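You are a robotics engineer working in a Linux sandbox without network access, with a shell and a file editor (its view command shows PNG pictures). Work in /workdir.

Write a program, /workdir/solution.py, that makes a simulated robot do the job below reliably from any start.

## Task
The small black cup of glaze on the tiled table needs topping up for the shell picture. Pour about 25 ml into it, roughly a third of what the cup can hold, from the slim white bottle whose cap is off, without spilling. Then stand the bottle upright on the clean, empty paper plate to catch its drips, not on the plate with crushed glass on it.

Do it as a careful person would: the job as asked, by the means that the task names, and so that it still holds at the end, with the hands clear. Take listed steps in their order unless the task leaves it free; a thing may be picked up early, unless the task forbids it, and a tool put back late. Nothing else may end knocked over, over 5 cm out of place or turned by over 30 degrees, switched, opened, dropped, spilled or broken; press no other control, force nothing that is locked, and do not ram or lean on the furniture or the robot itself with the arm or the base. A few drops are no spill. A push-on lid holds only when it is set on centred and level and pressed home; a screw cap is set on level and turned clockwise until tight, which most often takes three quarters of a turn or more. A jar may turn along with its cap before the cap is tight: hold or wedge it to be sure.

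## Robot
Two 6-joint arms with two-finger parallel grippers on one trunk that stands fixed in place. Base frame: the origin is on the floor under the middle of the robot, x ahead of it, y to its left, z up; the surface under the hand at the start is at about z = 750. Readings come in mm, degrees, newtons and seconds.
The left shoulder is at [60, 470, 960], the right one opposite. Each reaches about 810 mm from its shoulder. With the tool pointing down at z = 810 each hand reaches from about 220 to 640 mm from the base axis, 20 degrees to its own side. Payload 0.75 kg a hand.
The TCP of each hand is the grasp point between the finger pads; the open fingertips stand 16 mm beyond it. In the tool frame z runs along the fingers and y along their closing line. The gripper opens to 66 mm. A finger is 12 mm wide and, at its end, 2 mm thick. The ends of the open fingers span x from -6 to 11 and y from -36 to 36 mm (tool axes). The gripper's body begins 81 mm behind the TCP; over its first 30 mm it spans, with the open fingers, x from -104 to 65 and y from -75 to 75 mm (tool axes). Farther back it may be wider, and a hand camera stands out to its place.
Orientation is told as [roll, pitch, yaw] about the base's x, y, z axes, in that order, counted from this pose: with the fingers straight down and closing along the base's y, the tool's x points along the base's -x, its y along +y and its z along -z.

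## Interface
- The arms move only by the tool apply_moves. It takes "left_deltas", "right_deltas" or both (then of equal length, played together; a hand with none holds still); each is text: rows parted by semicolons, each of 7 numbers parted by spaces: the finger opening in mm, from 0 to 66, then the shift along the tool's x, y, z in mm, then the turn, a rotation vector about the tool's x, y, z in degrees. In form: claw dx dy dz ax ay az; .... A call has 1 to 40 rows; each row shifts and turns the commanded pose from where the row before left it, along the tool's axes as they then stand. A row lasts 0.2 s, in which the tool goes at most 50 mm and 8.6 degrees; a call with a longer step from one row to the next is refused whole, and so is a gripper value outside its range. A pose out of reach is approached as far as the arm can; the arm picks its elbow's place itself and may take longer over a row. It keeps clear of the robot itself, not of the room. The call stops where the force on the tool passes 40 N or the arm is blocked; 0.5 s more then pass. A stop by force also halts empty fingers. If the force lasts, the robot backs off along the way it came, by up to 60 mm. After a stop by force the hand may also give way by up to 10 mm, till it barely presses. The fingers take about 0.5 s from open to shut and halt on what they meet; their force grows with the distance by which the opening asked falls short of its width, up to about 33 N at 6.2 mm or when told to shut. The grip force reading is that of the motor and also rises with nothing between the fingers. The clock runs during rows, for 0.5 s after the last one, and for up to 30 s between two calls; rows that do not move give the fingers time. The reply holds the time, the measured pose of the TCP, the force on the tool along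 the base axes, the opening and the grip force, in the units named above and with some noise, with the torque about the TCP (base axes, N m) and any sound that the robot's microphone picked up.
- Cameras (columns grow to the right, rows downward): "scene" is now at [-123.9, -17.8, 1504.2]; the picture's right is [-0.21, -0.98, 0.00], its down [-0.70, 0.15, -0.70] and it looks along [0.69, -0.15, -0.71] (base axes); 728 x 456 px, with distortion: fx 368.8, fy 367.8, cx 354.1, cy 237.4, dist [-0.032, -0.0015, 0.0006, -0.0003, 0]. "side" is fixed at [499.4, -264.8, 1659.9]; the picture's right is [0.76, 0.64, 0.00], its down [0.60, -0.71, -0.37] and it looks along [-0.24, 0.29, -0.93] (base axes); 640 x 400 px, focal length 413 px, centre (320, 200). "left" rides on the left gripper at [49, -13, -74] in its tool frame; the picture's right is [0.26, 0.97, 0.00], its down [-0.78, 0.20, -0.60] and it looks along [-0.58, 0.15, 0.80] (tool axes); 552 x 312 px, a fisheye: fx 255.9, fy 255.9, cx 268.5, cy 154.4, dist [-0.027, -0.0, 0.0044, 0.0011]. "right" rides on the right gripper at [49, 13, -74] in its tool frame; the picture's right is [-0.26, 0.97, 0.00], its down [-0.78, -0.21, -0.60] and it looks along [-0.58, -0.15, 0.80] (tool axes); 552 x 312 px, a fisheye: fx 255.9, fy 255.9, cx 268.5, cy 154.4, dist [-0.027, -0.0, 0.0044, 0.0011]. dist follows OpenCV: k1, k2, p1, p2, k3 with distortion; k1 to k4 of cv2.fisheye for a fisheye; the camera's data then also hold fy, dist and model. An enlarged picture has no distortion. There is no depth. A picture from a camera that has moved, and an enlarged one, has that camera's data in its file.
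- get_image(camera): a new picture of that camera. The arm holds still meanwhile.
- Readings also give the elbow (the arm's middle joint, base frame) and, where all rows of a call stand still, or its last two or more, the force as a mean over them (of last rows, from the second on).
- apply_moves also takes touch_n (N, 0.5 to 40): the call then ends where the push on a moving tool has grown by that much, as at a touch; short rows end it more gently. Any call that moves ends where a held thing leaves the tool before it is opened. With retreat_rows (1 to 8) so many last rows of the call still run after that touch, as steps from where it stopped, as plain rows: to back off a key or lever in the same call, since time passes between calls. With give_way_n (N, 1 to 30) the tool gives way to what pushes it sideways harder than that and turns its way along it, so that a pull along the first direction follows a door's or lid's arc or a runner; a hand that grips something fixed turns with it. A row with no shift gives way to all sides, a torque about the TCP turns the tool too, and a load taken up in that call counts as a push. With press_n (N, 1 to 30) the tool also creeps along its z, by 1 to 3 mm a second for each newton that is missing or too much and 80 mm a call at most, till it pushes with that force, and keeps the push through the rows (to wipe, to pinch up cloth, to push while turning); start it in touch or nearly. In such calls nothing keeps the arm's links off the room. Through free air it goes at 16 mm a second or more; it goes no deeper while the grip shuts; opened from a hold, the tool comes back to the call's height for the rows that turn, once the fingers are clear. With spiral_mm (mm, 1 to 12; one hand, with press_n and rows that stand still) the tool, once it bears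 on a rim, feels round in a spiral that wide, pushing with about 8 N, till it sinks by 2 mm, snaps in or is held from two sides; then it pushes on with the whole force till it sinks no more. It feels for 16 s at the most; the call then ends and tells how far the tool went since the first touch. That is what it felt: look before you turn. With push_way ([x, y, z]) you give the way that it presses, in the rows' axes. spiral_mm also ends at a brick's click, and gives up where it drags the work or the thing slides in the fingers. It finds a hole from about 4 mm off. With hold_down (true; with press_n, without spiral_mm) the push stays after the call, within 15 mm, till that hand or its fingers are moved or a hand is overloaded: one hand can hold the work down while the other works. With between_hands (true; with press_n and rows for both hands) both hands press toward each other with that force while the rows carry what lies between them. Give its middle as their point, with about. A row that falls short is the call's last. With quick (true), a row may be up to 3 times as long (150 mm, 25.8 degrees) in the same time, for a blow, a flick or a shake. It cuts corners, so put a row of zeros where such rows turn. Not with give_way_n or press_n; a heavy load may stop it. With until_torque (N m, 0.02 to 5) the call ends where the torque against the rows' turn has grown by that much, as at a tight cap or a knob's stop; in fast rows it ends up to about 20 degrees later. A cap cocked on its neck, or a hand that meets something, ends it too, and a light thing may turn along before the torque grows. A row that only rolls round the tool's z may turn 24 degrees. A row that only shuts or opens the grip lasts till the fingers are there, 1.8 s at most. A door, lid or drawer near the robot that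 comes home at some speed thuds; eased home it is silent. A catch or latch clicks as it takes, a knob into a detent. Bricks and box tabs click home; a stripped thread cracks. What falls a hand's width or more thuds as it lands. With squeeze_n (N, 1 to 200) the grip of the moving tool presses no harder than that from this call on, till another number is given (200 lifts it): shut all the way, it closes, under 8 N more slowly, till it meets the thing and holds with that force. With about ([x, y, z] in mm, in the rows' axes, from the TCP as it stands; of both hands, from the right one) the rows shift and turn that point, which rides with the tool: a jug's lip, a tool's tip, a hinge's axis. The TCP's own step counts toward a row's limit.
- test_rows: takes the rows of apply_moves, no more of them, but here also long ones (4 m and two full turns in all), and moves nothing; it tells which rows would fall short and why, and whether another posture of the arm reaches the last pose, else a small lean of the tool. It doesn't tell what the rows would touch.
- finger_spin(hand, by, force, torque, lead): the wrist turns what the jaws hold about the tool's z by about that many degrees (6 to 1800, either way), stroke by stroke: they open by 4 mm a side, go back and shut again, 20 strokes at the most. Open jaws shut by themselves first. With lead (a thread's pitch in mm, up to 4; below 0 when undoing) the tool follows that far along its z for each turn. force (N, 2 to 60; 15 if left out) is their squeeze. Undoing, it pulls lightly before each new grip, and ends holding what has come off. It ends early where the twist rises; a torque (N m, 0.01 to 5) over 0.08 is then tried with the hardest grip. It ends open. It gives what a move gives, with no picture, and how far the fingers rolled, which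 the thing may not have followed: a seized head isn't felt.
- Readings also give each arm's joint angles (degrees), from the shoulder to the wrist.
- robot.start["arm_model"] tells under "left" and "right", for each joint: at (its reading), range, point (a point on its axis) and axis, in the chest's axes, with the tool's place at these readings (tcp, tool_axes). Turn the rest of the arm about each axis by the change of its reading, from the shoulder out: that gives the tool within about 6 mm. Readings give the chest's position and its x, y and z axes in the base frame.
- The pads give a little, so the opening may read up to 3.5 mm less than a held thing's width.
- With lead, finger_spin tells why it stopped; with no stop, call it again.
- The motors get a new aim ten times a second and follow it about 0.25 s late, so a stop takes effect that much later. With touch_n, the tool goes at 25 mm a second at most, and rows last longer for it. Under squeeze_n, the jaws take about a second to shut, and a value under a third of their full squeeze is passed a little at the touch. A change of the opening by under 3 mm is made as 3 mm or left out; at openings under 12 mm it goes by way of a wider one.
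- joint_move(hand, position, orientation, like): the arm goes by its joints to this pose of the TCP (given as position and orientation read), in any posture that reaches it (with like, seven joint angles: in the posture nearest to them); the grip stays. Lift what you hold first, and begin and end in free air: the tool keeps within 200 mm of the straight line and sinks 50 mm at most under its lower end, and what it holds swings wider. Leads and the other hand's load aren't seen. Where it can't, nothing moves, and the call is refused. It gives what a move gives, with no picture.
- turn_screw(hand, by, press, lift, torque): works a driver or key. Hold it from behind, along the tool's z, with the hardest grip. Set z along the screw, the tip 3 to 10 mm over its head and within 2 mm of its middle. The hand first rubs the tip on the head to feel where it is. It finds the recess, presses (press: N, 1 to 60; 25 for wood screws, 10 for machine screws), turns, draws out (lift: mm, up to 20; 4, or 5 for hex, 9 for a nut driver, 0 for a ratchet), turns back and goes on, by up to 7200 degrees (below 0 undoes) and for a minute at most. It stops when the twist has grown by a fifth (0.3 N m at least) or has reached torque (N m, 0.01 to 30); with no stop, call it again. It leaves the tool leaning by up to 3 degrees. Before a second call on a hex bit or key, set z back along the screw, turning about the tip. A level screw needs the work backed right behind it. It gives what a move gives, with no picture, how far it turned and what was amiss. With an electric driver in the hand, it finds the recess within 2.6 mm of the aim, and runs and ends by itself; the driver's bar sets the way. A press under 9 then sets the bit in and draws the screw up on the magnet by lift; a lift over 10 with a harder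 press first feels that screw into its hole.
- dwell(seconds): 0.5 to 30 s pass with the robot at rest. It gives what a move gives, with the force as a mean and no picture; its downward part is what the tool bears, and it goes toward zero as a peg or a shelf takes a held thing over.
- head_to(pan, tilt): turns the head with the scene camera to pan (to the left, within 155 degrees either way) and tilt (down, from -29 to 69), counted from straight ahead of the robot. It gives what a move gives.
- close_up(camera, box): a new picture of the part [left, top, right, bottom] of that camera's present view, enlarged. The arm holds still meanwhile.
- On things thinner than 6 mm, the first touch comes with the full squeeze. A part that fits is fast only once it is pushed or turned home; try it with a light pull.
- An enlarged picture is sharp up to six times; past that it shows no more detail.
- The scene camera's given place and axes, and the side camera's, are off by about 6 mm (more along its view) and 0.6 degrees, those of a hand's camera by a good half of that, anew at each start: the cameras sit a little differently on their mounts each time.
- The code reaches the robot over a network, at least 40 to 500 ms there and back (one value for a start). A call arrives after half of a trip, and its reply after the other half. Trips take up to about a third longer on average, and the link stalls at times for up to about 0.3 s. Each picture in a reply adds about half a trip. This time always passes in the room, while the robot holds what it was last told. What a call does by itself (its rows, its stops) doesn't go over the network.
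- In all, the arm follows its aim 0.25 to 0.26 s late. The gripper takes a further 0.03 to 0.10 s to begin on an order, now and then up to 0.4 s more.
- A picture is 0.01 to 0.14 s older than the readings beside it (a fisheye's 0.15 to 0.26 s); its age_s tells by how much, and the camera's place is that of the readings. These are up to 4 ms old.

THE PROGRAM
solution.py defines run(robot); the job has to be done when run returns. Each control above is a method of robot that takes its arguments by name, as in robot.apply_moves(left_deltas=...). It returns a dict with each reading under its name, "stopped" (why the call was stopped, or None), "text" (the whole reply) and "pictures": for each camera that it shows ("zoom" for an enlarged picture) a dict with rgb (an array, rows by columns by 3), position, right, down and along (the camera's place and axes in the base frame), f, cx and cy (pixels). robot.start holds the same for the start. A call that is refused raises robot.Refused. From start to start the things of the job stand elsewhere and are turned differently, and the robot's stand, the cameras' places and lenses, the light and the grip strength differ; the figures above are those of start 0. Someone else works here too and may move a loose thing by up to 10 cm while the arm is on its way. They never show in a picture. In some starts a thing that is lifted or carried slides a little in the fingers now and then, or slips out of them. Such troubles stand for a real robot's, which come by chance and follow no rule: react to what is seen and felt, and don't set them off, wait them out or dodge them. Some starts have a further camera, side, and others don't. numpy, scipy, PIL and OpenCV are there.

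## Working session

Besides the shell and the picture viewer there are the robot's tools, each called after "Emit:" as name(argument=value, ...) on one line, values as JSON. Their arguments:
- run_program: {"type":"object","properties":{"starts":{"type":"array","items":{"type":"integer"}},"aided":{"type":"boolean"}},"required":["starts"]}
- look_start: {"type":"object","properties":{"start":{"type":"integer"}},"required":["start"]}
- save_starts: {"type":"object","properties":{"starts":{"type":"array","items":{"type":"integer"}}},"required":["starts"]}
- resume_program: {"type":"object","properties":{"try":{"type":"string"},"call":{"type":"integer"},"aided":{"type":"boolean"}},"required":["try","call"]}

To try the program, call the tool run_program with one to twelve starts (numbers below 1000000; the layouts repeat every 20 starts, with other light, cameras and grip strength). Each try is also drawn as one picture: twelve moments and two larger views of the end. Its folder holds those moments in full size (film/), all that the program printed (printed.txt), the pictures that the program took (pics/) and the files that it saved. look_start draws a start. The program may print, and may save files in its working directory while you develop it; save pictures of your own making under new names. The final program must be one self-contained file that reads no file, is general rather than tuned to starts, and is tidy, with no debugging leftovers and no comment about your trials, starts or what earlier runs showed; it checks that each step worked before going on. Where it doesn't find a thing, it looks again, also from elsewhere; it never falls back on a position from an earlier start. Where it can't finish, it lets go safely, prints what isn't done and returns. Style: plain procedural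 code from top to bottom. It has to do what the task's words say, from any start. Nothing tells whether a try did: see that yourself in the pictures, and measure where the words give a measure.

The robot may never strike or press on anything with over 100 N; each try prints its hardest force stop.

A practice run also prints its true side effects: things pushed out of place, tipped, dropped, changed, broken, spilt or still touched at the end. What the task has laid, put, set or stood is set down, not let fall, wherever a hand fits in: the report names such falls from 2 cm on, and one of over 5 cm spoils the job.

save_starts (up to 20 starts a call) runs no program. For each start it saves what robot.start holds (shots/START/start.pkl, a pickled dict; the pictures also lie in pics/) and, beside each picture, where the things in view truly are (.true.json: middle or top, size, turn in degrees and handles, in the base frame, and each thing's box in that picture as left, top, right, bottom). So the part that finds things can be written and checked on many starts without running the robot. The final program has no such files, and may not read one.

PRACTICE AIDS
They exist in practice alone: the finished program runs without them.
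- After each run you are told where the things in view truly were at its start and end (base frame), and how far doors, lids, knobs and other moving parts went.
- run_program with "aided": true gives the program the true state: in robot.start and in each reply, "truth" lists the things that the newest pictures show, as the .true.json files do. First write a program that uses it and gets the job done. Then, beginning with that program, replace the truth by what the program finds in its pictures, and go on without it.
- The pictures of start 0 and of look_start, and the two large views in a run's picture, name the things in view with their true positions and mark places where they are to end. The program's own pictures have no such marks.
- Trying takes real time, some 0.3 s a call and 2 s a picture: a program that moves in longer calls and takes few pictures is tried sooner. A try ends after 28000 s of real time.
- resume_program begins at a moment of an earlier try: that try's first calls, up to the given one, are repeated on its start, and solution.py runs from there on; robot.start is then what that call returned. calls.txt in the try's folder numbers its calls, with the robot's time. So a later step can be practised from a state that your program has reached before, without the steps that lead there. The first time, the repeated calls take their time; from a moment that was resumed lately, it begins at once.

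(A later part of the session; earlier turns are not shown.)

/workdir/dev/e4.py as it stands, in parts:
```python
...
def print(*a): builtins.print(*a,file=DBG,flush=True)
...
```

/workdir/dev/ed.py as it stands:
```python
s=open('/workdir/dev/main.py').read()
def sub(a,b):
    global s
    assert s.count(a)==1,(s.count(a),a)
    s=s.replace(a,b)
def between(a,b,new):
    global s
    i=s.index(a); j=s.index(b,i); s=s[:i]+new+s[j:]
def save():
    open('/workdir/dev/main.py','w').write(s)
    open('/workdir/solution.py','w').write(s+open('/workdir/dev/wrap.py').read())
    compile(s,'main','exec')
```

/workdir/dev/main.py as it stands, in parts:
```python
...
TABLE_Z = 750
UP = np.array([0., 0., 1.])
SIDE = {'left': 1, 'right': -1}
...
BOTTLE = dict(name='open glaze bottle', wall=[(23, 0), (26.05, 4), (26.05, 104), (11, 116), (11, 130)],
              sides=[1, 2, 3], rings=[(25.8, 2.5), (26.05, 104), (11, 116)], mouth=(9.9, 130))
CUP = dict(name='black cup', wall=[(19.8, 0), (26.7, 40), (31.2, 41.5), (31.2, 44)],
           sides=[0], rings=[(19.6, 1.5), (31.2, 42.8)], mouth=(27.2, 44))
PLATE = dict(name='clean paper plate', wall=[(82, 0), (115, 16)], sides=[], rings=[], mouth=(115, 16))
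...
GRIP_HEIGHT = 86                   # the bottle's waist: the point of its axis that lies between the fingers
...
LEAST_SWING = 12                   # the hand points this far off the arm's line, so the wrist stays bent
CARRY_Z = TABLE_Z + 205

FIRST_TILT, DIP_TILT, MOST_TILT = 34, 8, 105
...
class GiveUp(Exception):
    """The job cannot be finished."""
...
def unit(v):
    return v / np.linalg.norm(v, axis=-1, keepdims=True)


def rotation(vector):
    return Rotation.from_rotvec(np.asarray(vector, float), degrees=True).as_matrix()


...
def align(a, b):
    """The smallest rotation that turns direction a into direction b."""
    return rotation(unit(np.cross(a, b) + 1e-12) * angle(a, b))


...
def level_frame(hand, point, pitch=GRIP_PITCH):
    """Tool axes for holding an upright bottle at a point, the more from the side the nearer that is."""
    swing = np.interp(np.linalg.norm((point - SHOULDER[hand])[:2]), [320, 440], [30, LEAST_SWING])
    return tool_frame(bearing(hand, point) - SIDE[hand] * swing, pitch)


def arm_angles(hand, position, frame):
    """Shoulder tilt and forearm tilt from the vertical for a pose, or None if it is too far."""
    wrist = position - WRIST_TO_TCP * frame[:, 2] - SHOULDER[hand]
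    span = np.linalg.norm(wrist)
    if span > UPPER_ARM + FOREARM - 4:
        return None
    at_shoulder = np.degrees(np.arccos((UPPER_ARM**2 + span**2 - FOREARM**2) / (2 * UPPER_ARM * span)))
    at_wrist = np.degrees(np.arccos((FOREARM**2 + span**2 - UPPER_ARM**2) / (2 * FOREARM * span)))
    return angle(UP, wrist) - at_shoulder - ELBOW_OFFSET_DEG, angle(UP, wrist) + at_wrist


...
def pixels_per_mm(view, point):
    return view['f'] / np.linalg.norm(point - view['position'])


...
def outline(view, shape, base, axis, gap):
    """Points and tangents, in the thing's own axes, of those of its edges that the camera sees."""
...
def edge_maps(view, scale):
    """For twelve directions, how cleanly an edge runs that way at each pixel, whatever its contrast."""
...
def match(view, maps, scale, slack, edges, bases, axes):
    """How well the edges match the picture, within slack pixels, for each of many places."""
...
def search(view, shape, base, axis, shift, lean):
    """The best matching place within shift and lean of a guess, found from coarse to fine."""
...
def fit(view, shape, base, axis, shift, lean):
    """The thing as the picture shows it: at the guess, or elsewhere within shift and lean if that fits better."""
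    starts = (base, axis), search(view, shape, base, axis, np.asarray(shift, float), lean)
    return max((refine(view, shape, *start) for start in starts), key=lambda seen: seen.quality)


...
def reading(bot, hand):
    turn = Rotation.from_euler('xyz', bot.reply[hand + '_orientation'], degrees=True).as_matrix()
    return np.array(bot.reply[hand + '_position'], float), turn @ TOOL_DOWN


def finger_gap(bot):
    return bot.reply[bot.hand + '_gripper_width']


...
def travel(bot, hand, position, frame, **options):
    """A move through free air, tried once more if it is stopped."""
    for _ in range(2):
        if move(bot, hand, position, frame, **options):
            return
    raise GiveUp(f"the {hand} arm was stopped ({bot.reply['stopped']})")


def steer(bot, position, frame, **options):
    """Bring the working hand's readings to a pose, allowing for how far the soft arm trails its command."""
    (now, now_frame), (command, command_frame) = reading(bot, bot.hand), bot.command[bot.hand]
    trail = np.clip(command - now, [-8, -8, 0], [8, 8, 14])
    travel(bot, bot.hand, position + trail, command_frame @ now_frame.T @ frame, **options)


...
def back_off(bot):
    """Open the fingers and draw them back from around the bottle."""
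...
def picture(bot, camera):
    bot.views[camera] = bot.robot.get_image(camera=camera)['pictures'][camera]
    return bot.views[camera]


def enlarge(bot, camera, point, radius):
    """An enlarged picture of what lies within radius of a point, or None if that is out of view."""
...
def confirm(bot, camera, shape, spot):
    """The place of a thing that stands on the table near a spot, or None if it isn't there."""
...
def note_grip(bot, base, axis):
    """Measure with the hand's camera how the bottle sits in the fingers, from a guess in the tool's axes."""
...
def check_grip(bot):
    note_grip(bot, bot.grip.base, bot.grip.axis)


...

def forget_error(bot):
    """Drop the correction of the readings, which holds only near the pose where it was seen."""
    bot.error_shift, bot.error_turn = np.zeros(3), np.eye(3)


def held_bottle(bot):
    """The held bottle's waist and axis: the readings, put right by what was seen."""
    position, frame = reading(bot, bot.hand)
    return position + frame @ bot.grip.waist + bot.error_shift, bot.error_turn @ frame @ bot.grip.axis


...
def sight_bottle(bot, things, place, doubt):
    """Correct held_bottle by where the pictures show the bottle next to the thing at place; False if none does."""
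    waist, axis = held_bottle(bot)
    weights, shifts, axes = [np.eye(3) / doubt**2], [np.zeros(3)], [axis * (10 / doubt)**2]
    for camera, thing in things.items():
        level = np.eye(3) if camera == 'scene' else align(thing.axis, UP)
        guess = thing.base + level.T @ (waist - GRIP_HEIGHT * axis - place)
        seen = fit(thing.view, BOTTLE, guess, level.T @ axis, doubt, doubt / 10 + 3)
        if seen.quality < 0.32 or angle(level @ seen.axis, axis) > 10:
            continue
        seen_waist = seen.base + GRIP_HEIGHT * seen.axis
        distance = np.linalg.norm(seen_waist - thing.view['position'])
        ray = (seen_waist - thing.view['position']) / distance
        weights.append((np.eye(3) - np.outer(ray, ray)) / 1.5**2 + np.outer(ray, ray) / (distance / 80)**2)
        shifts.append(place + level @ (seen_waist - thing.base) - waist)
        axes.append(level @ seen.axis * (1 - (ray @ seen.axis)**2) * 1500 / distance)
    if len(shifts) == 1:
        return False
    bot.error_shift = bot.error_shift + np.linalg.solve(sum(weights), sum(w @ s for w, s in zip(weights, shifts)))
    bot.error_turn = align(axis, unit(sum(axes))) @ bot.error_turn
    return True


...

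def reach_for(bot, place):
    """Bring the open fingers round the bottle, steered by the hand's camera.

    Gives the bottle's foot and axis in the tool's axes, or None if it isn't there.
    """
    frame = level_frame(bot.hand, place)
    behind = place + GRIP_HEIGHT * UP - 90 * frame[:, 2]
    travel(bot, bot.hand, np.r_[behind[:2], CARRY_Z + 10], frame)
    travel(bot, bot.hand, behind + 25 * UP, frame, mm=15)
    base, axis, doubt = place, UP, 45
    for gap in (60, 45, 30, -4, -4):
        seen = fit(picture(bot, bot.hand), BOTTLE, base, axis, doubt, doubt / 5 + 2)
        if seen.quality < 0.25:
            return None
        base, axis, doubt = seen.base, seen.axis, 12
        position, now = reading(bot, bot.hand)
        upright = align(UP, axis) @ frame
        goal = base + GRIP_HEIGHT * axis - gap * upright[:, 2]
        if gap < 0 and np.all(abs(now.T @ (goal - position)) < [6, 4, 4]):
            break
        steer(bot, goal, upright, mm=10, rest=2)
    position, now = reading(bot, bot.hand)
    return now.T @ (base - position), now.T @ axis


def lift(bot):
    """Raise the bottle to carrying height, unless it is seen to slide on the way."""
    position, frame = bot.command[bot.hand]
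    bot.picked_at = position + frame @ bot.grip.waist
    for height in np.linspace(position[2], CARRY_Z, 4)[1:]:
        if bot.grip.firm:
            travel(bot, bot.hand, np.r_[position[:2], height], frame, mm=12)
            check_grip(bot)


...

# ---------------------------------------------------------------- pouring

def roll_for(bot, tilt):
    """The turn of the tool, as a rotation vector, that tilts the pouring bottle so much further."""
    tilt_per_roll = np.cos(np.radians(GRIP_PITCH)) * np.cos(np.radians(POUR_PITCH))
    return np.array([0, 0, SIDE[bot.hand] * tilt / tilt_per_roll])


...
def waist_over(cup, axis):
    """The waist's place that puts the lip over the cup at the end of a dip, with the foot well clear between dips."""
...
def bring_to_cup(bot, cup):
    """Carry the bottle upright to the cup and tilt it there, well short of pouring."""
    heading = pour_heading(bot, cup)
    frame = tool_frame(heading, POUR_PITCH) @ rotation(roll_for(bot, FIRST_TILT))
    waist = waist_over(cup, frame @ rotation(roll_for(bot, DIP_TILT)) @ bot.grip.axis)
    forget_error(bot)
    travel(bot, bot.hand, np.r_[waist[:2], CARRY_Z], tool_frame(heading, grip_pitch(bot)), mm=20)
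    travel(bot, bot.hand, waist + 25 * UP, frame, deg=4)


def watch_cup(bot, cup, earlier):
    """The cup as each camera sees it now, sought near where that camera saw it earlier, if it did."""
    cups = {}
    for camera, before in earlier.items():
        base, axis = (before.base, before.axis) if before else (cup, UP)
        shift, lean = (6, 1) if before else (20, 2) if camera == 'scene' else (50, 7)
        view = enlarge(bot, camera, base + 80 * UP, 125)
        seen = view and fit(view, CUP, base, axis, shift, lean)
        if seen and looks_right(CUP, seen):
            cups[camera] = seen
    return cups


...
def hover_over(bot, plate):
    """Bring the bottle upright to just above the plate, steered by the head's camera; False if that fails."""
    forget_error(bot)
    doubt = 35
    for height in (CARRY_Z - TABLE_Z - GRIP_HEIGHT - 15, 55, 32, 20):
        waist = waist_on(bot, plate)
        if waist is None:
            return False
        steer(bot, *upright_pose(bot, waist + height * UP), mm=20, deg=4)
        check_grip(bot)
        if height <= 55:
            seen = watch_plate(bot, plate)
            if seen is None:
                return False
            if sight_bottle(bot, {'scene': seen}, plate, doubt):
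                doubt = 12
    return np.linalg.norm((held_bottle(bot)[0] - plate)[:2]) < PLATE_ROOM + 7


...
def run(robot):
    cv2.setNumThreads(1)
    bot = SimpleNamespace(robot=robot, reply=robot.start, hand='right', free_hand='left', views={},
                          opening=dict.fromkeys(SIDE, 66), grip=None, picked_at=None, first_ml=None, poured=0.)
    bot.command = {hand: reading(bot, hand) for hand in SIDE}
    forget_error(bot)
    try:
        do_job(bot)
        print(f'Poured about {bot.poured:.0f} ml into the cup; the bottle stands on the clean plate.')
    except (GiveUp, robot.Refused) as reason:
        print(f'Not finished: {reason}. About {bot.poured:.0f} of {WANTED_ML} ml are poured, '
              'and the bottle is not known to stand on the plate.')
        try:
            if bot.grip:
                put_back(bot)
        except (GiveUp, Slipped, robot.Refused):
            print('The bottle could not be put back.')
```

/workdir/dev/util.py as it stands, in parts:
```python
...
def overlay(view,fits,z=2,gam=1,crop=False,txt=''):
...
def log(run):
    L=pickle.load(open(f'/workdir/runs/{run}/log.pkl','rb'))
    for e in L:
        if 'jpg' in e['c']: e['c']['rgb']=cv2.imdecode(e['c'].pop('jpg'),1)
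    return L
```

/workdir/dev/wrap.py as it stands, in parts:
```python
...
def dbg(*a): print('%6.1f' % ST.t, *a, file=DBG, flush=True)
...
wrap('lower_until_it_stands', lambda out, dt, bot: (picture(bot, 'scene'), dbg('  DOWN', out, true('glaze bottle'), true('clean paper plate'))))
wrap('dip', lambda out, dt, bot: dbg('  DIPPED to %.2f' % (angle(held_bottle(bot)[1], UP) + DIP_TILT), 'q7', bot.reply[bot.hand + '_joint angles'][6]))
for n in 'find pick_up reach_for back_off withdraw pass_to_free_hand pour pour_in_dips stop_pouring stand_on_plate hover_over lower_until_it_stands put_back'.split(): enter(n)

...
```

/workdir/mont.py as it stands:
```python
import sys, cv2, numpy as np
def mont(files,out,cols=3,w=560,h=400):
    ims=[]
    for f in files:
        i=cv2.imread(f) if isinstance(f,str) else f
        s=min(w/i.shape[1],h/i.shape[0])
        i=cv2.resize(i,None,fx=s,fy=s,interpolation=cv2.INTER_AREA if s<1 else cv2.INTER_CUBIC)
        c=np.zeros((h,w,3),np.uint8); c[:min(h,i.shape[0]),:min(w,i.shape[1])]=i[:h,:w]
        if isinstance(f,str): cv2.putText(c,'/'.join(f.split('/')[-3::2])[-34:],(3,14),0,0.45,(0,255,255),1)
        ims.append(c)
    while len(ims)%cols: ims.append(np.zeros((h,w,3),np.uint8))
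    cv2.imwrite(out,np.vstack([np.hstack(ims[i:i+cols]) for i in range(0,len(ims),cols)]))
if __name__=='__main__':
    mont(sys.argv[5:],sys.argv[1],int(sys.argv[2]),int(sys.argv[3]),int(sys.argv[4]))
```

```bash
cd /workdir && cat > dev/firsts.py <<'EOF'
import sys,glob,re
import numpy as np
num=lambda s:[float(x) for x in re.findall(r'-?\d+\.\d*',s)]
np.set_printoptions(precision=0,suppress=True,linewidth=200)
for run in sorted(sum([glob.glob('/workdir/runs/'+a+'*') for a in sys.argv[1:]],[]),key=lambda r:int(r.split('start')[-1])%20):
    T=open(run+'/dbg.txt').read().split('\n')
    def after(key,pat):
        i=[k for k,l in enumerate(T) if key in l]
        if not i: return None
        for l in T[i[0]:]:
            if re.search(pat,l): return l
    def sc(l,z):
        m=np.array(num(l.split('q')[1])[1:4]); c=np.array([-124,-18,1504.]); return m+(m-c)*(z-m[2])/(m[2]-c[2])
    b0=sc(after('>> find open','scene bottle'),815); b1=np.array(num(after('>> reach_for','right bottle').split('q')[1])[1:4])
    c0=sc(after('>> pour_in','scene cup'),772); c1=np.array(num(after('>> pour_in','left cup').split('q')[1])[1:4])
    s=after('>> pour_in','SIGHT'); h=after('>> hover','SIGHT')
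    print(run.split('/')[-1].ljust(13),'reach',b1-b0,'leftcup',c1-c0,'sight',np.array(num(s.split('shift')[1])[:6]),'hover',np.array(num(h.split('shift')[1])[:6]) if h else None)
EOF
python dev/firsts.py 011 012 013 015
```

```text
015_start100  reach [ 23. -26.   4.] leftcup [ 23. -10.  10.] sight [-22.  15.  -9.   1.  -2.   1.] hover [-22.  14.  -4.  -2.  -2.  -0.]
011_start1    reach [ 9. -1.  8.] leftcup [ 5.  6. -7.] sight [-11.   3.  -2.  -0.   3.  -1.] hover [ -3.   2. -10.   0.   2.   0.]
015_start101  reach [-9. -4.  2.] leftcup [-17.  -2.  -2.] sight [11.  6.  1. -0.  4. -1.] hover [ 6.  5. 11.  1.  3.  0.]
012_start2    reach [ 2.  0. 24.] leftcup [13.  9. -4.] sight [ 22.   1. -10.  -3.  -1.  -2.] hover [10.  3. 15. -0. -2. -0.]
015_start102  reach [-12.   4.  26.] leftcup [-6.  5.  2.] sight [40. -9. -8. -4. -0. -3.] hover [16. -4.  6. -3. -1.  0.]
011_start3    reach [  9. -19.  -2.] leftcup [-18.  23.   4.] sight [ -2.   2. -11.   0.  -0.   0.] hover [-9.  5. -1.  0.  1.  0.]
013_start23   reach [ 31. -17.  -0.] leftcup [15.  8. -3.] sight [-33.  12.  -3.   2.   1.   1.] hover [-31.   9.  -7.   0.   0.  -0.]
015_start103  reach [ 19. -23.   2.] leftcup [-2.  1. -2.] sight [-14.  12.  -7.   2.   1.   1.] hover [ -5.   6. -14.  -0.   0.   0.]
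011_start4    reach [-16.  13.   5.] leftcup [-10.  -2.   3.] sight [ 10. -11.  -4.  -1.   4.  -1.] hover [ 5. -8.  6.  1.  3.  0.]
015_start104  reach [-15.   9.   8.] leftcup [-28.  -5.   8.] sight [ 27. -16.  -5.  -1.   6.  -1.] hover [ 20. -13.  -2.   1.   5.   0.]
012_start5    reach [ 10. -35.   6.] leftcup [  0.  14. -19.] sight [ -8.  25. -12.  -1.  -4.  -0.] hover [-13.  25.  -7.  -2.  -5.  -0.]
012_start6    reach [ 32. -53.  -2.] leftcup [ -0. -21.  10.] sight [-35.  33. -14.   1.  -4.   2.] hover [-26.  28. -13.  -3.  -3.  -0.]
015_start106  reach [ 49. -37.   5.] leftcup [29. -7. -0.] sight [-50.  12. -20.   1.  -3.   1.] hover [-35.  13. -34.  -4.  -4.  -0.]
011_start7    reach [-7. -2. -4.] leftcup [ 13.   9. -12.] sight [-4.  3.  5.  1. -1.  1.] hover [-7.  4. 10. -0. -2.  0.]
015_start107  reach [-1.  8. -5.] leftcup [11. 33. 14.] sight [  0. -10.  -1.  -0.  -1.   0.] hover [-0. -9. -0. -0. -2.  0.]
012_start8    reach [  8. -23.   6.] leftcup [ 5. -9.  9.] sight [-11.  14. -10.  -2.  -5.  -1.] hover [-14.  18.  -2.  -3.  -4.  -0.]
012_start9    reach [-8.  2.  6.] leftcup [ 0. 11. -7.] sight [ 8. -1.  4. -2. -2. -2.] hover [16.  2.  1.  1. -1.  0.]
015_start109  reach [-2. 11.  9.] leftcup [ 7. 11. -5.] sight [ 10. -11.  -0.  -1.   0.  -1.] hover [ 3. -8.  8.  0.  0.  0.]
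012_start10   reach [  4. -17.  -2.] leftcup [ -5. -22.   2.] sight [-7. 13. -2.  0. -1.  0.] hover [-8. 14. -8.  1. -2. -0.]
012_start11   reach [-8. -3.  4.] leftcup [ 3. -3. -5.] sight [ 4.  4.  3. -3. -2. -2.] hover [11.  4. -8.  0.  0.  0.]
013_start12   reach [-4. -1.  4.] leftcup [-14.   2.   0.] sight [ 9. -1. -0.  2. -2.  2.] hover [ 2.  2. 10. -0. -2. -0.]
013_start13   reach [-24.   5.  14.] leftcup [ -9. -13.   2.] sight [35.  0. -3. -1. -1. -1.] hover [32. -1.  2. -0. -0. -0.]
013_start14   reach [-8. -2.  6.] leftcup [-5.  7. -5.] sight [ 9. -2. -6. -1.  2. -1.] hover [ 7.  2. -2.  0.  2. -0.]
012_start15   reach [ 6.  0. 12.] leftcup [ 8.  1. -4.] sight [ 4.  8. -4. -0. -1. -0.] hover [ 1.  5. -6. -2. -0. -0.]
013_start16   reach [ -1. -17.   2.] leftcup [ -1. -15.   6.] sight [-1. 14. -4.  2. -2.  2.] hover [-2. 13. -4.  0. -1. -0.]
013_start17   reach [ -3. -12.   6.] leftcup [ 13.  -2. -12.] sight [10.  9. -6. -0.  0. -0.] hover [ 1. 11.  8. -1.  0. -0.]
013_start18   reach [-27.  25.  -4.] leftcup [-3.  2. -5.] sight [ 15. -18.   9.  -0.  -1.   0.] hover [  9. -11.  15.   1.  -1.   0.]
013_start19   reach [-25.  -6.   6.] leftcup [-28.  -2.  -3.] sight [25.  7. -3.  1.  0.  1.] hover [13.  8.  3.  0.  1.  0.]
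```

```bash
cd /workdir && cat dev/util.py | head -40; nproc; cat > dev/wide.py <<'EOF'
import sys,glob,pickle,time
sys.path.insert(0,'/workdir/dev')
import numpy as np, cv2
import main as M
from multiprocessing import Pool
def job(a):
    run,doubt,off=a
    cv2.setNumThreads(1)
    LOG=pickle.load(open(run+'/log.pkl','rb')); out=[]; done=set()
    rnd=np.random.default_rng(abs(hash(run))%1000+off)
    for e in LOG:
        for name,base,axis,q in e['fits']:
            ph=[w for w in e['where'] if w in('reach_for','watch_cup','watch_plate')]
            key=(ph[0] if ph else None,e['cam'],name.split()[-1])
            if key[0] is None or key in done or key[2]=='plate' or key==('watch_cup','scene','cup') or q<0.3: continue
            done.add(key)
            v=dict(e['c']); v['rgb']=cv2.imdecode(v['jpg'],1)
            shape=M.CUP if key[2]=='cup' else M.BOTTLE
            for k in range(3):
                d=M.unit(rnd.normal(size=3)*[1,1,0.3])*off
                ax=M.unit(axis+np.cross(axis,M.unit(rnd.normal(size=3)))*np.radians(4.5))
                t=time.time()
                s=M.fit(v,shape,base+d,ax,doubt,{'reach_for':10}.get(key[0],7.5))
                out.append((key,np.linalg.norm(s.base+60*s.axis-base-60*axis),s.quality,q,time.time()-t))
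    return out
if __name__=='__main__':
    runs=sorted(glob.glob('/workdir/runs/015*')+glob.glob('/workdir/runs/013*'))
    for doubt,off in eval(sys.argv[1]):
        with Pool(4) as p: R=sum(p.map(job,[(r,doubt,off) for r in runs]),[])
        print('doubt',doubt,'off',off)
        for key in sorted({r[0] for r in R}):
            r=np.array([x[1:] for x in R if x[0]==key]); ok=r[:,0]<15
            print('  ',key,len(r),'ok',ok.sum(),'bad q',np.round(np.sort(r[~ok,1])[::-1][:8],2),'t %.1f'%r[:,3].mean())
EOF
OMP_NUM_THREADS=1 OPENBLAS_NUM_THREADS=1 timeout 560 python dev/wide.py "[(45,60),(70,60)]"
```

```text
import sys; sys.path.insert(0,'/workdir')
exec(open('/workdir/dev/main.py').read())
from mont import mont
import time, pickle, glob
np.set_printoptions(precision=2,suppress=True,linewidth=200)
SHAPES={s['name']:s for s in (BOTTLE,CUP,PLATE)}
def overlay(view,fits,z=2,gam=1,crop=False,txt=''):
    im=np.ascontiguousarray(view['rgb'][...,::-1]); im=(255*(im/255.)**gam).astype(np.uint8)
    im=cv2.resize(im,None,fx=z,fy=z,interpolation=cv2.INTER_CUBIC); U=[]
    for name,base,axis,*q in fits:
        pts,tan=outline(view,SHAPES[name],base,axis,3); u=(pixels(view,pts,base,axis)+.5)*z-.5; U.append(u)
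        for p in u: cv2.circle(im,(int(round(p[0])),int(round(p[1]))),max(1,z//2+1),(0,0,255),-1)
    if crop and U:
        u=np.vstack(U); a=np.maximum(u.min(0)-30,0).astype(int); b=(u.max(0)+30).astype(int); c=im[a[1]:b[1],a[0]:b[0]]
        if c.size: im=c.copy()
    if txt: cv2.putText(im,txt,(3,int(im.shape[1]/22)+4),0,im.shape[1]/650,(0,170,0),max(1,im.shape[1]//330))
    return im
def log(run):
    L=pickle.load(open(f'/workdir/runs/{run}/log.pkl','rb'))
    for e in L:
        if 'jpg' in e['c']: e['c']['rgb']=cv2.imdecode(e['c'].pop('jpg'),1)
    return L
2
doubt 45 off 60
   ('reach_for', 'right', 'bottle') 48 ok 41 bad q [0.29 0.25 0.25 0.23 0.22 0.18 0.16] t 2.6
   ('watch_cup', 'left', 'bottle') 48 ok 47 bad q [0.23] t 2.1
   ('watch_cup', 'left', 'cup') 48 ok 45 bad q [0.41 0.38 0.24] t 1.7
   ('watch_cup', 'scene', 'bottle') 48 ok 32 bad q [0.47 0.45 0.44 0.43 0.38 0.37 0.34 0.33] t 2.2
   ('watch_plate', 'scene', 'bottle') 24 ok 22 bad q [0.32 0.28] t 2.0
doubt 70 off 60
   ('reach_for', 'right', 'bottle') 48 ok 28 bad q [0.6  0.42 0.38 0.36 0.31 0.29 0.29 0.28] t 3.2
   ('watch_cup', 'left', 'bottle') 48 ok 44 bad q [0.2  0.2  0.2  0.18] t 2.3
   ('watch_cup', 'left', 'cup') 48 ok 45 bad q [0.33 0.31 0.24] t 2.0
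   ('watch_cup', 'scene', 'bottle') 48 ok 27 bad q [0.57 0.55 0.44 0.42 0.4  0.39 0.38 0.37] t 2.3
   ('watch_plate', 'scene', 'bottle') 24 ok 22 bad q [0.32 0.32] t 2.5
```

```bash
cd /workdir && cat > dev/wide.py <<'EOF'
import sys,glob,pickle,time,zlib
sys.path.insert(0,'/workdir/dev')
import numpy as np, cv2
import main as M
from main import *
from multiprocessing import Pool
def mk(stages):
  def search(view, shape, base, axis, shift, lean):
    random = np.random.default_rng(0)
    half = shape['wall'][-1][1] / 2
    middles, axes = (base + half * axis)[None], axis[None]
    scale = min(1, 0.9 / pixels_per_mm(view, middles[0]))
    maps = edge_maps(view, scale)
    for slack, spread, lspread, count, keep, gap in stages:
        edges = outline(view, shape, middles[0]-half*axes[0], axes[0], gap)
        parent = random.integers(len(middles), size=count)
        steps = random.uniform(-1, 1, (2, count, 3))
        middles = np.vstack([middles, middles[parent] + steps[0] * (shift if spread is None else spread)])
        axes = np.vstack([axes, unit(axes[parent] + steps[1] * np.radians(lean)*lspread)])
        best = np.argsort(-match(view, maps, scale, slack, edges, middles - half * axes, axes))[:keep]
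        middles, axes = middles[best], axes[best]
    return middles[0] - half * axes[0], axes[0]
  return search
V={'old':M.search,
 'a':mk([(2,None,1,90000,40,5),(1,9,.2,10000,40,5),(0,3,.07,7500,40,5),(0,1.4,.03,5000,40,5)]),
 'b':mk([(3,None,1,50000,300,8),(2,12,.4,30000,100,6),(1,7,.25,10000,40,5),(0,3,.1,7500,40,5),(0,1.4,.03,5000,40,5)]),
 'c':mk([(2,None,1,60000,400,8),(2,12,.4,30000,100,6),(1,7,.25,10000,40,5),(0,3,.1,7500,40,5),(0,1.4,.03,5000,40,5)]),
}
def job(a):
    run,var,doubt,off=a
    M.search=V[var]
    cv2.setNumThreads(1)
    LOG=pickle.load(open(run+'/log.pkl','rb')); out=[]; done=set()
    rnd=np.random.default_rng(zlib.crc32(run.encode())+off)
    for e in LOG:
        for name,base,axis,q in e['fits']:
            ph=[w for w in e['where'] if w in('reach_for','watch_cup','watch_plate')]
            key=(ph[0] if ph else None,e['cam'],name.split()[-1])
            if key[0] is None or key in done or key[2]=='plate' or key==('watch_cup','scene','cup') or q<0.3: continue
            done.add(key)
            v=dict(e['c']); v['rgb']=cv2.imdecode(v['jpg'],1)
            shape=M.CUP if key[2]=='cup' else M.BOTTLE
            for k in range(2):
                d=M.unit(rnd.normal(size=3)*[1,1,0.3])*off
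                ax=M.unit(axis+np.cross(axis,M.unit(rnd.normal(size=3)))*np.radians(4.5))
                t=time.time()
                s=M.fit(v,shape,base+d,ax,doubt,7.5)
                err=s.base+60*s.axis-base-60*axis; ray=unit(base+60*axis-v['position'])
                out.append((key,np.linalg.norm(np.cross(err,ray)),abs(err@ray),s.quality,q,time.time()-t))
    return out
if __name__=='__main__':
    runs=sorted(glob.glob('/workdir/runs/015*')+glob.glob('/workdir/runs/013*'))
    for var,doubt,off in eval(sys.argv[1]):
        with Pool(2) as p: R=sum(p.map(job,[(r,var,doubt,off) for r in runs]),[])
        print(var,'doubt',doubt,'off',off)
        for key in sorted({r[0] for r in R}):
            r=np.array([x[1:] for x in R if x[0]==key]); ok=r[:,0]<6
            print('  ',key,len(r),'ok',ok.sum(),'depth',np.round(np.sort(r[ok,1])[::-1][:5]),'bad q',np.round(np.sort(r[~ok,2])[::-1][:8],2),'t %.1f'%r[:,4].mean(),flush=True)
EOF
OMP_NUM_THREADS=1 OPENBLAS_NUM_THREADS=1 nohup python dev/wide.py "[('old',[70,70,35],55),('a',[70,70,35],55),('b',[70,70,35],55),('c',[70,70,35],55)]" > /tmp/wide.txt 2>&1 &
sleep 575; cat /tmp/wide.txt
```

```text
old doubt [70, 70, 35] off 55
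   ('reach_for', 'right', 'bottle') 32 ok 30 depth [0. 0. 0. 0. 0.] bad q [0.19 0.13] t 1.4
   ('watch_cup', 'left', 'bottle') 32 ok 29 depth [2. 0. 0. 0. 0.] bad q [0.33 0.28 0.17] t 1.1
   ('watch_cup', 'left', 'cup') 32 ok 32 depth [7. 6. 0. 0. 0.] bad q [] t 0.9
   ('watch_cup', 'scene', 'bottle') 32 ok 22 depth [14. 14. 13.  7.  5.] bad q [0.61 0.59 0.58 0.47 0.39 0.38 0.36 0.32] t 1.1
   ('watch_plate', 'scene', 'bottle') 16 ok 16 depth [17. 15.  0.  0.  0.] bad q [] t 1.1
a doubt [70, 70, 35] off 55
   ('reach_for', 'right', 'bottle') 32 ok 30 depth [0. 0. 0. 0. 0.] bad q [0.2  0.12] t 2.7
   ('watch_cup', 'left', 'bottle') 32 ok 30 depth [0. 0. 0. 0. 0.] bad q [0.3  0.28] t 2.0
   ('watch_cup', 'left', 'cup') 32 ok 32 depth [16. 10.  8.  8.  0.] bad q [] t 1.6
   ('watch_cup', 'scene', 'bottle') 32 ok 24 depth [83. 37. 29. 17. 16.] bad q [0.59 0.58 0.58 0.41 0.37 0.28 0.27 0.27] t 2.0
   ('watch_plate', 'scene', 'bottle') 16 ok 16 depth [17.  2.  1.  1.  0.] bad q [] t 2.1
b doubt [70, 70, 35] off 55
   ('reach_for', 'right', 'bottle') 32 ok 30 depth [0. 0. 0. 0. 0.] bad q [0.22 0.15] t 1.7
   ('watch_cup', 'left', 'bottle') 32 ok 28 depth [0. 0. 0. 0. 0.] bad q [0.3  0.28 0.28 0.24] t 1.3
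   ('watch_cup', 'left', 'cup') 32 ok 32 depth [13.  9.  8.  8.  8.] bad q [] t 1.1
   ('watch_cup', 'scene', 'bottle') 32 ok 20 depth [114.  29.  15.  13.   8.] bad q [0.6  0.6  0.58 0.58 0.51 0.51 0.41 0.34] t 1.3
   ('watch_plate', 'scene', 'bottle') 16 ok 16 depth [17. 17.  1.  0.  0.] bad q [] t 1.3
c doubt [70, 70, 35] off 55
   ('reach_for', 'right', 'bottle') 32 ok 30 depth [0. 0. 0. 0. 0.] bad q [0.18 0.18] t 1.8
   ('watch_cup', 'left', 'bottle') 32 ok 27 depth [0. 0. 0. 0. 0.] bad q [0.3  0.29 0.28 0.25 0.17] t 1.3
   ('watch_cup', 'left', 'cup') 32 ok 32 depth [11. 11.  9.  8.  8.] bad q [] t 1.1
   ('watch_cup', 'scene', 'bottle') 32 ok 20 depth [46. 32. 16. 16. 13.] bad q [0.59 0.58 0.58 0.51 0.36 0.35 0.32 0.29] t 1.4
   ('watch_plate', 'scene', 'bottle') 16 ok 16 depth [26. 16.  1.  1.  0.] bad q [] t 1.3
```

```bash
cd /workdir && cat > /tmp/v.py <<'EOF'
exec(open('/workdir/dev/util.py').read())
ims=[]
for run in sorted(glob.glob('/workdir/runs/015*')+glob.glob('/workdir/runs/013*')):
    L=log(run.split('/')[-1])
    e=[e for e in L if 'watch_cup' in e['where'] and e['cam']=='scene' and e['fits']][0]
    ims.append(overlay(e['c'],e['fits'],z=1,txt=run[-6:]+' '+' '.join('%.2f'%f[3] for f in e['fits'])))
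ims=[cv2.resize(i,(330,330)) for i in ims]
cv2.imwrite('/workdir/pics/a.png',np.vstack([np.hstack(ims[i:i+4]) for i in range(0,16,4)]))
EOF
python /tmp/v.py
```

```text
(no output)
```

View /workdir/pics/a.png

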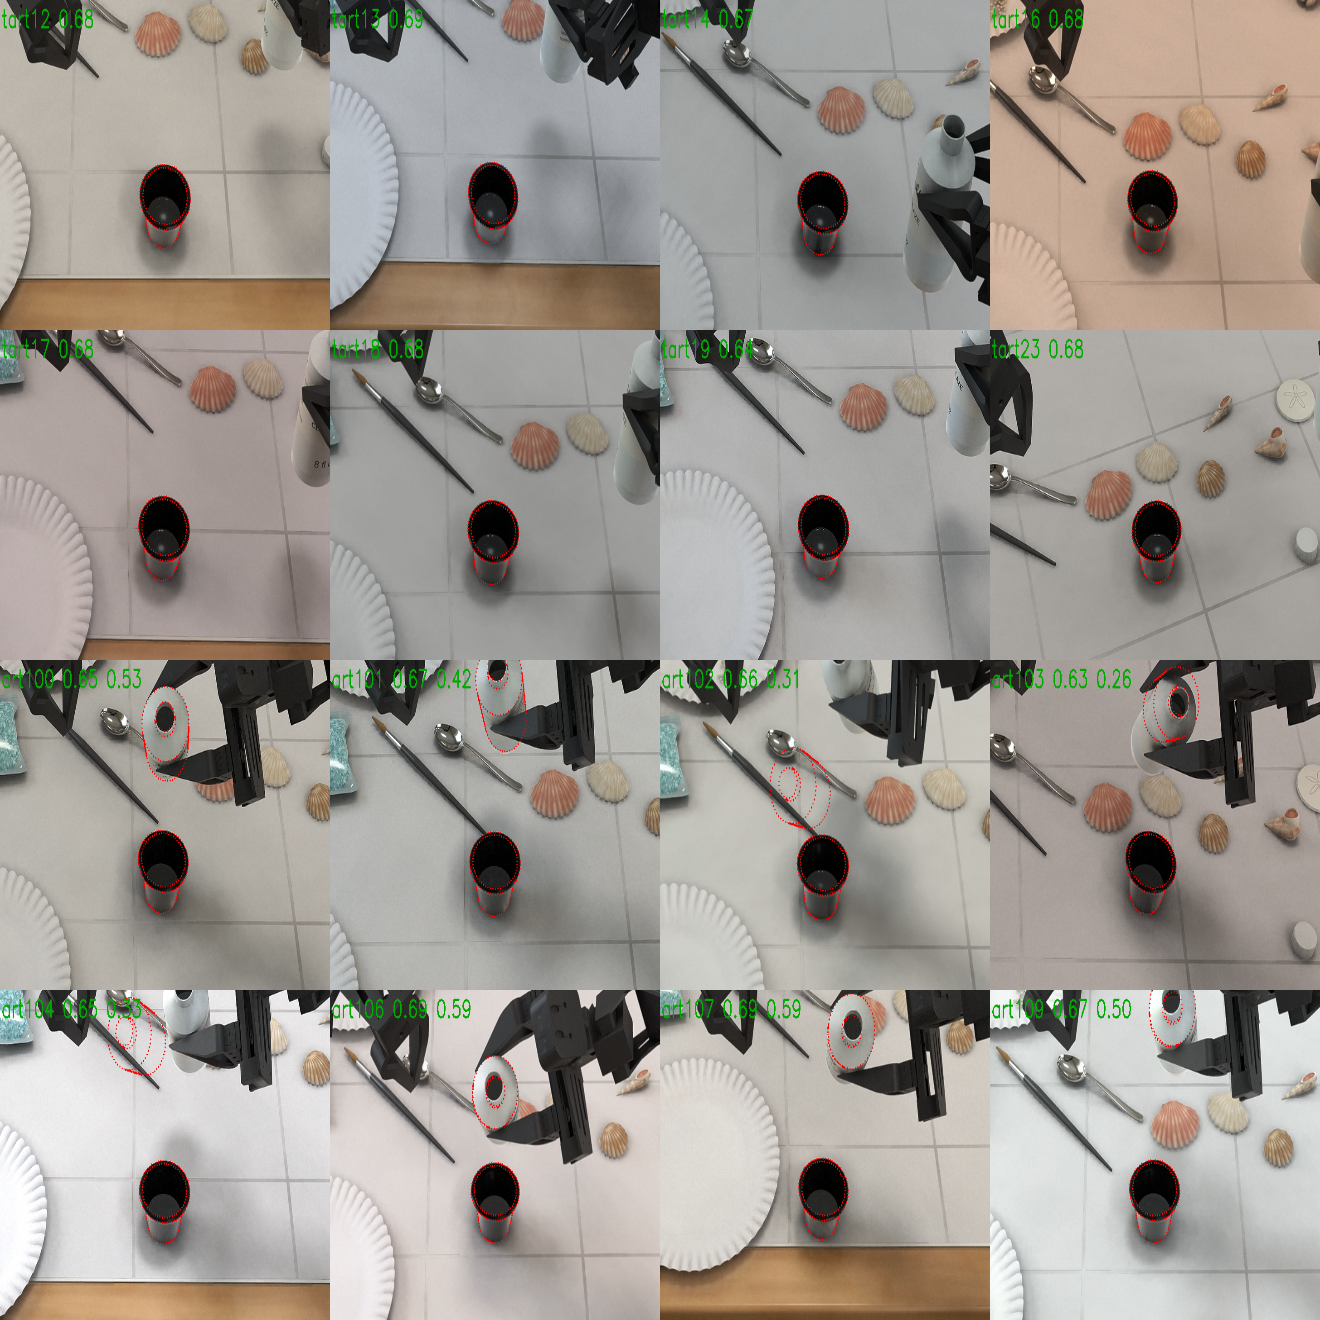

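```bash
cd /workdir && cp dev/main.py dev/main_v3.py && cat > /tmp/e.py <<'EOF'
exec(open('/workdir/dev/ed.py').read())
between('def reach_for(', 'def lift(', '''def hover_behind(bot):
    """Bring the open hand high behind the bottle, following it if it is moved meanwhile; gives its place."""
    before = None
    for _ in range(5):
        place = find(bot, BOTTLE)
        frame = level_frame(bot.hand, place)
        travel(bot, bot.hand, np.r_[(place - STAND_OFF * frame[:, 2])[:2], CARRY_Z + 10], frame)
        if before is not None and np.linalg.norm(place - before) < 15:
            return place
        before = place
    raise GiveUp('the bottle is not seen twice in the same place')


def reach_for(bot, place):
    """Bring the open fingers round the bottle, steered by the hand's camera.

    Gives the bottle's foot and axis in the tool's axes, or None if it isn't there.
    """
    frame = level_frame(bot.hand, place)
    travel(bot, bot.hand, place + (GRIP_HEIGHT + 25) * UP - STAND_OFF * frame[:, 2], frame, mm=15)
    base, axis, shift, lean = place, UP, [70, 70, 35], 8
    for gap in (60, 45, 30, -4, -4):
        seen = fit(picture(bot, bot.hand), BOTTLE, base, axis, shift, lean)
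        if seen.quality < 0.25:
            return None
        base, axis, shift, lean = seen.base, seen.axis, 12, 4.5
        position, now = reading(bot, bot.hand)
        upright = align(UP, axis) @ frame
        goal = base + GRIP_HEIGHT * axis - gap * upright[:, 2]
        if gap < 0 and np.all(abs(now.T @ (goal - position)) < [6, 4, 4]):
            break
        steer(bot, goal, upright, mm=10, rest=2)
    position, now = reading(bot, bot.hand)
    return now.T @ (base - position), now.T @ axis


''')
between('def lift(', '# ---------------------------------------------------------------- pouring', '''def lift(bot, place):
    """Raise the bottle from its place to carrying height, unless it is seen to slide on the way."""
    position, frame = bot.command[bot.hand]
    waist = position + frame @ bot.grip.waist
    bot.picked_at = np.r_[place[:2], waist[2]]
    bot.usual_error = bot.picked_at - waist
    for height in np.linspace(position[2], CARRY_Z, 4)[1:]:
        if bot.grip.firm:
            travel(bot, bot.hand, np.r_[position[:2], height], frame, mm=12)
            check_grip(bot)


def pick_up(bot):
    place = hover_behind(bot)
    in_fingers = reach_for(bot, place)
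    if in_fingers:
        bot.opening[bot.hand] = 0
        travel(bot, bot.hand, *bot.command[bot.hand], rest=3, squeeze_n=200)
    if in_fingers and finger_gap(bot) > 40:
        note_grip(bot, *in_fingers)
        lift(bot, place)
    else:
        back_off(bot)


''')
sub('''CARRY_Z = TABLE_Z + 205
''','''STAND_OFF = 100                    # the open hand comes down this far behind the bottle
CARRY_Z = TABLE_Z + 205
''')
sub('''def forget_error(bot):
    """Drop the correction of the readings, which holds only near the pose where it was seen."""
    bot.error_shift, bot.error_turn = np.zeros(3), np.eye(3)''','''def reset_error(bot):
    """A fine correction of the readings holds only near its pose: go back to the rough one from the pick-up."""
    bot.error_shift, bot.error_turn = bot.usual_error, np.eye(3)''')
sub('''    forget_error(bot)
    try:
''','''    reset_error(bot)
    try:
''')
s=s.replace('forget_error','reset_error')
sub('''    bot = SimpleNamespace(robot=robot, reply=robot.start, hand='right', free_hand='left', views={},
                          opening=dict.fromkeys(SIDE, 66), grip=None, picked_at=None, first_ml=None, poured=0.)''',
'''    bot = SimpleNamespace(robot=robot, reply=robot.start, hand='right', free_hand='left', views={},
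                          opening=dict.fromkeys(SIDE, 66), grip=None, picked_at=None, usual_error=np.zeros(3),
                          first_ml=None, poured=0.)''')
sub('''    waist = waist_over(cup, frame @ rotation(roll_for(bot, DIP_TILT)) @ bot.grip.axis)
    reset_error(bot)
''','''    reset_error(bot)
    waist = waist_over(cup, frame @ rotation(roll_for(bot, DIP_TILT)) @ bot.grip.axis) - bot.error_shift
''')
sub('''    """The cup as each camera sees it now, sought near where that camera saw it earlier, if it did."""
    cups = {}
''','''    """The cup as each camera sees it now, with the bottle in view; sought near where it was seen earlier, if it was."""
    cups, height = {}, held_bottle(bot)[0][2] - TABLE_Z
''')
sub("view = enlarge(bot, camera, base + 80 * UP, 125)","view = enlarge(bot, camera, base + 0.75 * height * UP, height + 30)")
sub('''        guess = thing.base + level.T @ (waist - GRIP_HEIGHT * axis - place)
        seen = fit(thing.view, BOTTLE, guess, level.T @ axis, doubt, doubt / 10 + 3)
''','''        guess = thing.base + level.T @ (waist + shifts[-1] - GRIP_HEIGHT * axis - place)
        seen = fit(thing.view, BOTTLE, guess, level.T @ axis, reach, doubt / 10 + 3)
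''')
sub('''    waist, axis = held_bottle(bot)
    weights, shifts''','''    (waist, axis), reach = held_bottle(bot), doubt
    weights, shifts''')
sub('''        axes.append(level @ seen.axis * (1 - (ray @ seen.axis)**2) * 1500 / distance)
''','''        axes.append(level @ seen.axis * (1 - (ray @ seen.axis)**2) * 1500 / distance)
        reach = min(reach, 20)
''')
sub('''    doubt = 35
''','''    doubt = 40
''')
save()
EOF
python /tmp/e.py && sed -i "s/for n in 'find pick_up reach_for/for n in 'find pick_up hover_behind reach_for/" dev/wrap.py && cat > dev/hack_moved.py <<'EOF'


# dev hack: the first finds give a place 40..100 mm off, as though the thing had been moved afterwards
_find = find; HK = SimpleNamespace(n={}, off={})
def find(bot, shape):
    place = _find(bot, shape); name = shape['name']
    if not HK.off:
        r = np.random.default_rng(int(abs(sum(bot.robot.start['pictures']['scene']['position'])) * 100))
        for s in (BOTTLE, CUP, PLATE):
            a = r.uniform(0, 6.28); HK.off[s['name']] = r.uniform(30, 100) * np.array([np.cos(a), np.sin(a), 0])
        HK.times = int(r.integers(1, 3))
        z = level_frame('right', place)[:, 2] * [1, 1, 0]
        if HK.times == 2 and HK.off[BOTTLE['name']] @ z > 0: HK.off[BOTTLE['name']] *= -1
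    HK.n[name] = HK.n.get(name, 0) + 1
    if HK.n[name] <= (HK.times if shape is BOTTLE else 1):
        dbg('HACK', name, HK.off[name]); return place + HK.off[name]
    return place
EOF
cat dev/main.py dev/wrap.py dev/hack_moved.py > solution.py; awk 'length>120' dev/main.py
```

```text
(no output)
```

```bash
cd /workdir && cat > /tmp/e.py <<'EOF'
exec(open('/workdir/dev/ed.py').read())
between('def lift(', 'def pick_up(', '''def note_place(bot, place):
    """Note where the gripped bottle stands, and how far the readings are from where the head sees it."""
    position, frame = bot.command[bot.hand]
    waist, seen = position + frame @ bot.grip.waist, confirm(bot, 'scene', BOTTLE, place)
    bot.usual_error = np.zeros(3) if seen is None else (seen - waist) * [1, 1, 0]
    bot.picked_at = waist + bot.usual_error


def lift(bot):
    """Raise the bottle to carrying height, unless it is seen to slide on the way."""
    position, frame = bot.command[bot.hand]
    for height in np.linspace(position[2], CARRY_Z, 4)[1:]:
        if bot.grip.firm:
            travel(bot, bot.hand, np.r_[position[:2], height], frame, mm=12)
            check_grip(bot)


''')
sub('''        lift(bot, place)
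''','''        note_place(bot, place)
        lift(bot)
''')
save()
EOF
python /tmp/e.py && sed -i "s/^wrap('dip'/wrap('note_place', lambda out, dt, bot, place: dbg('  USUAL', bot.usual_error))\nwrap('dip'/" dev/wrap.py && cat dev/main.py dev/wrap.py dev/hack_moved.py > solution.py; python -c "import ast;ast.parse(open('/workdir/solution.py').read())"
```

```text
(no output)
```

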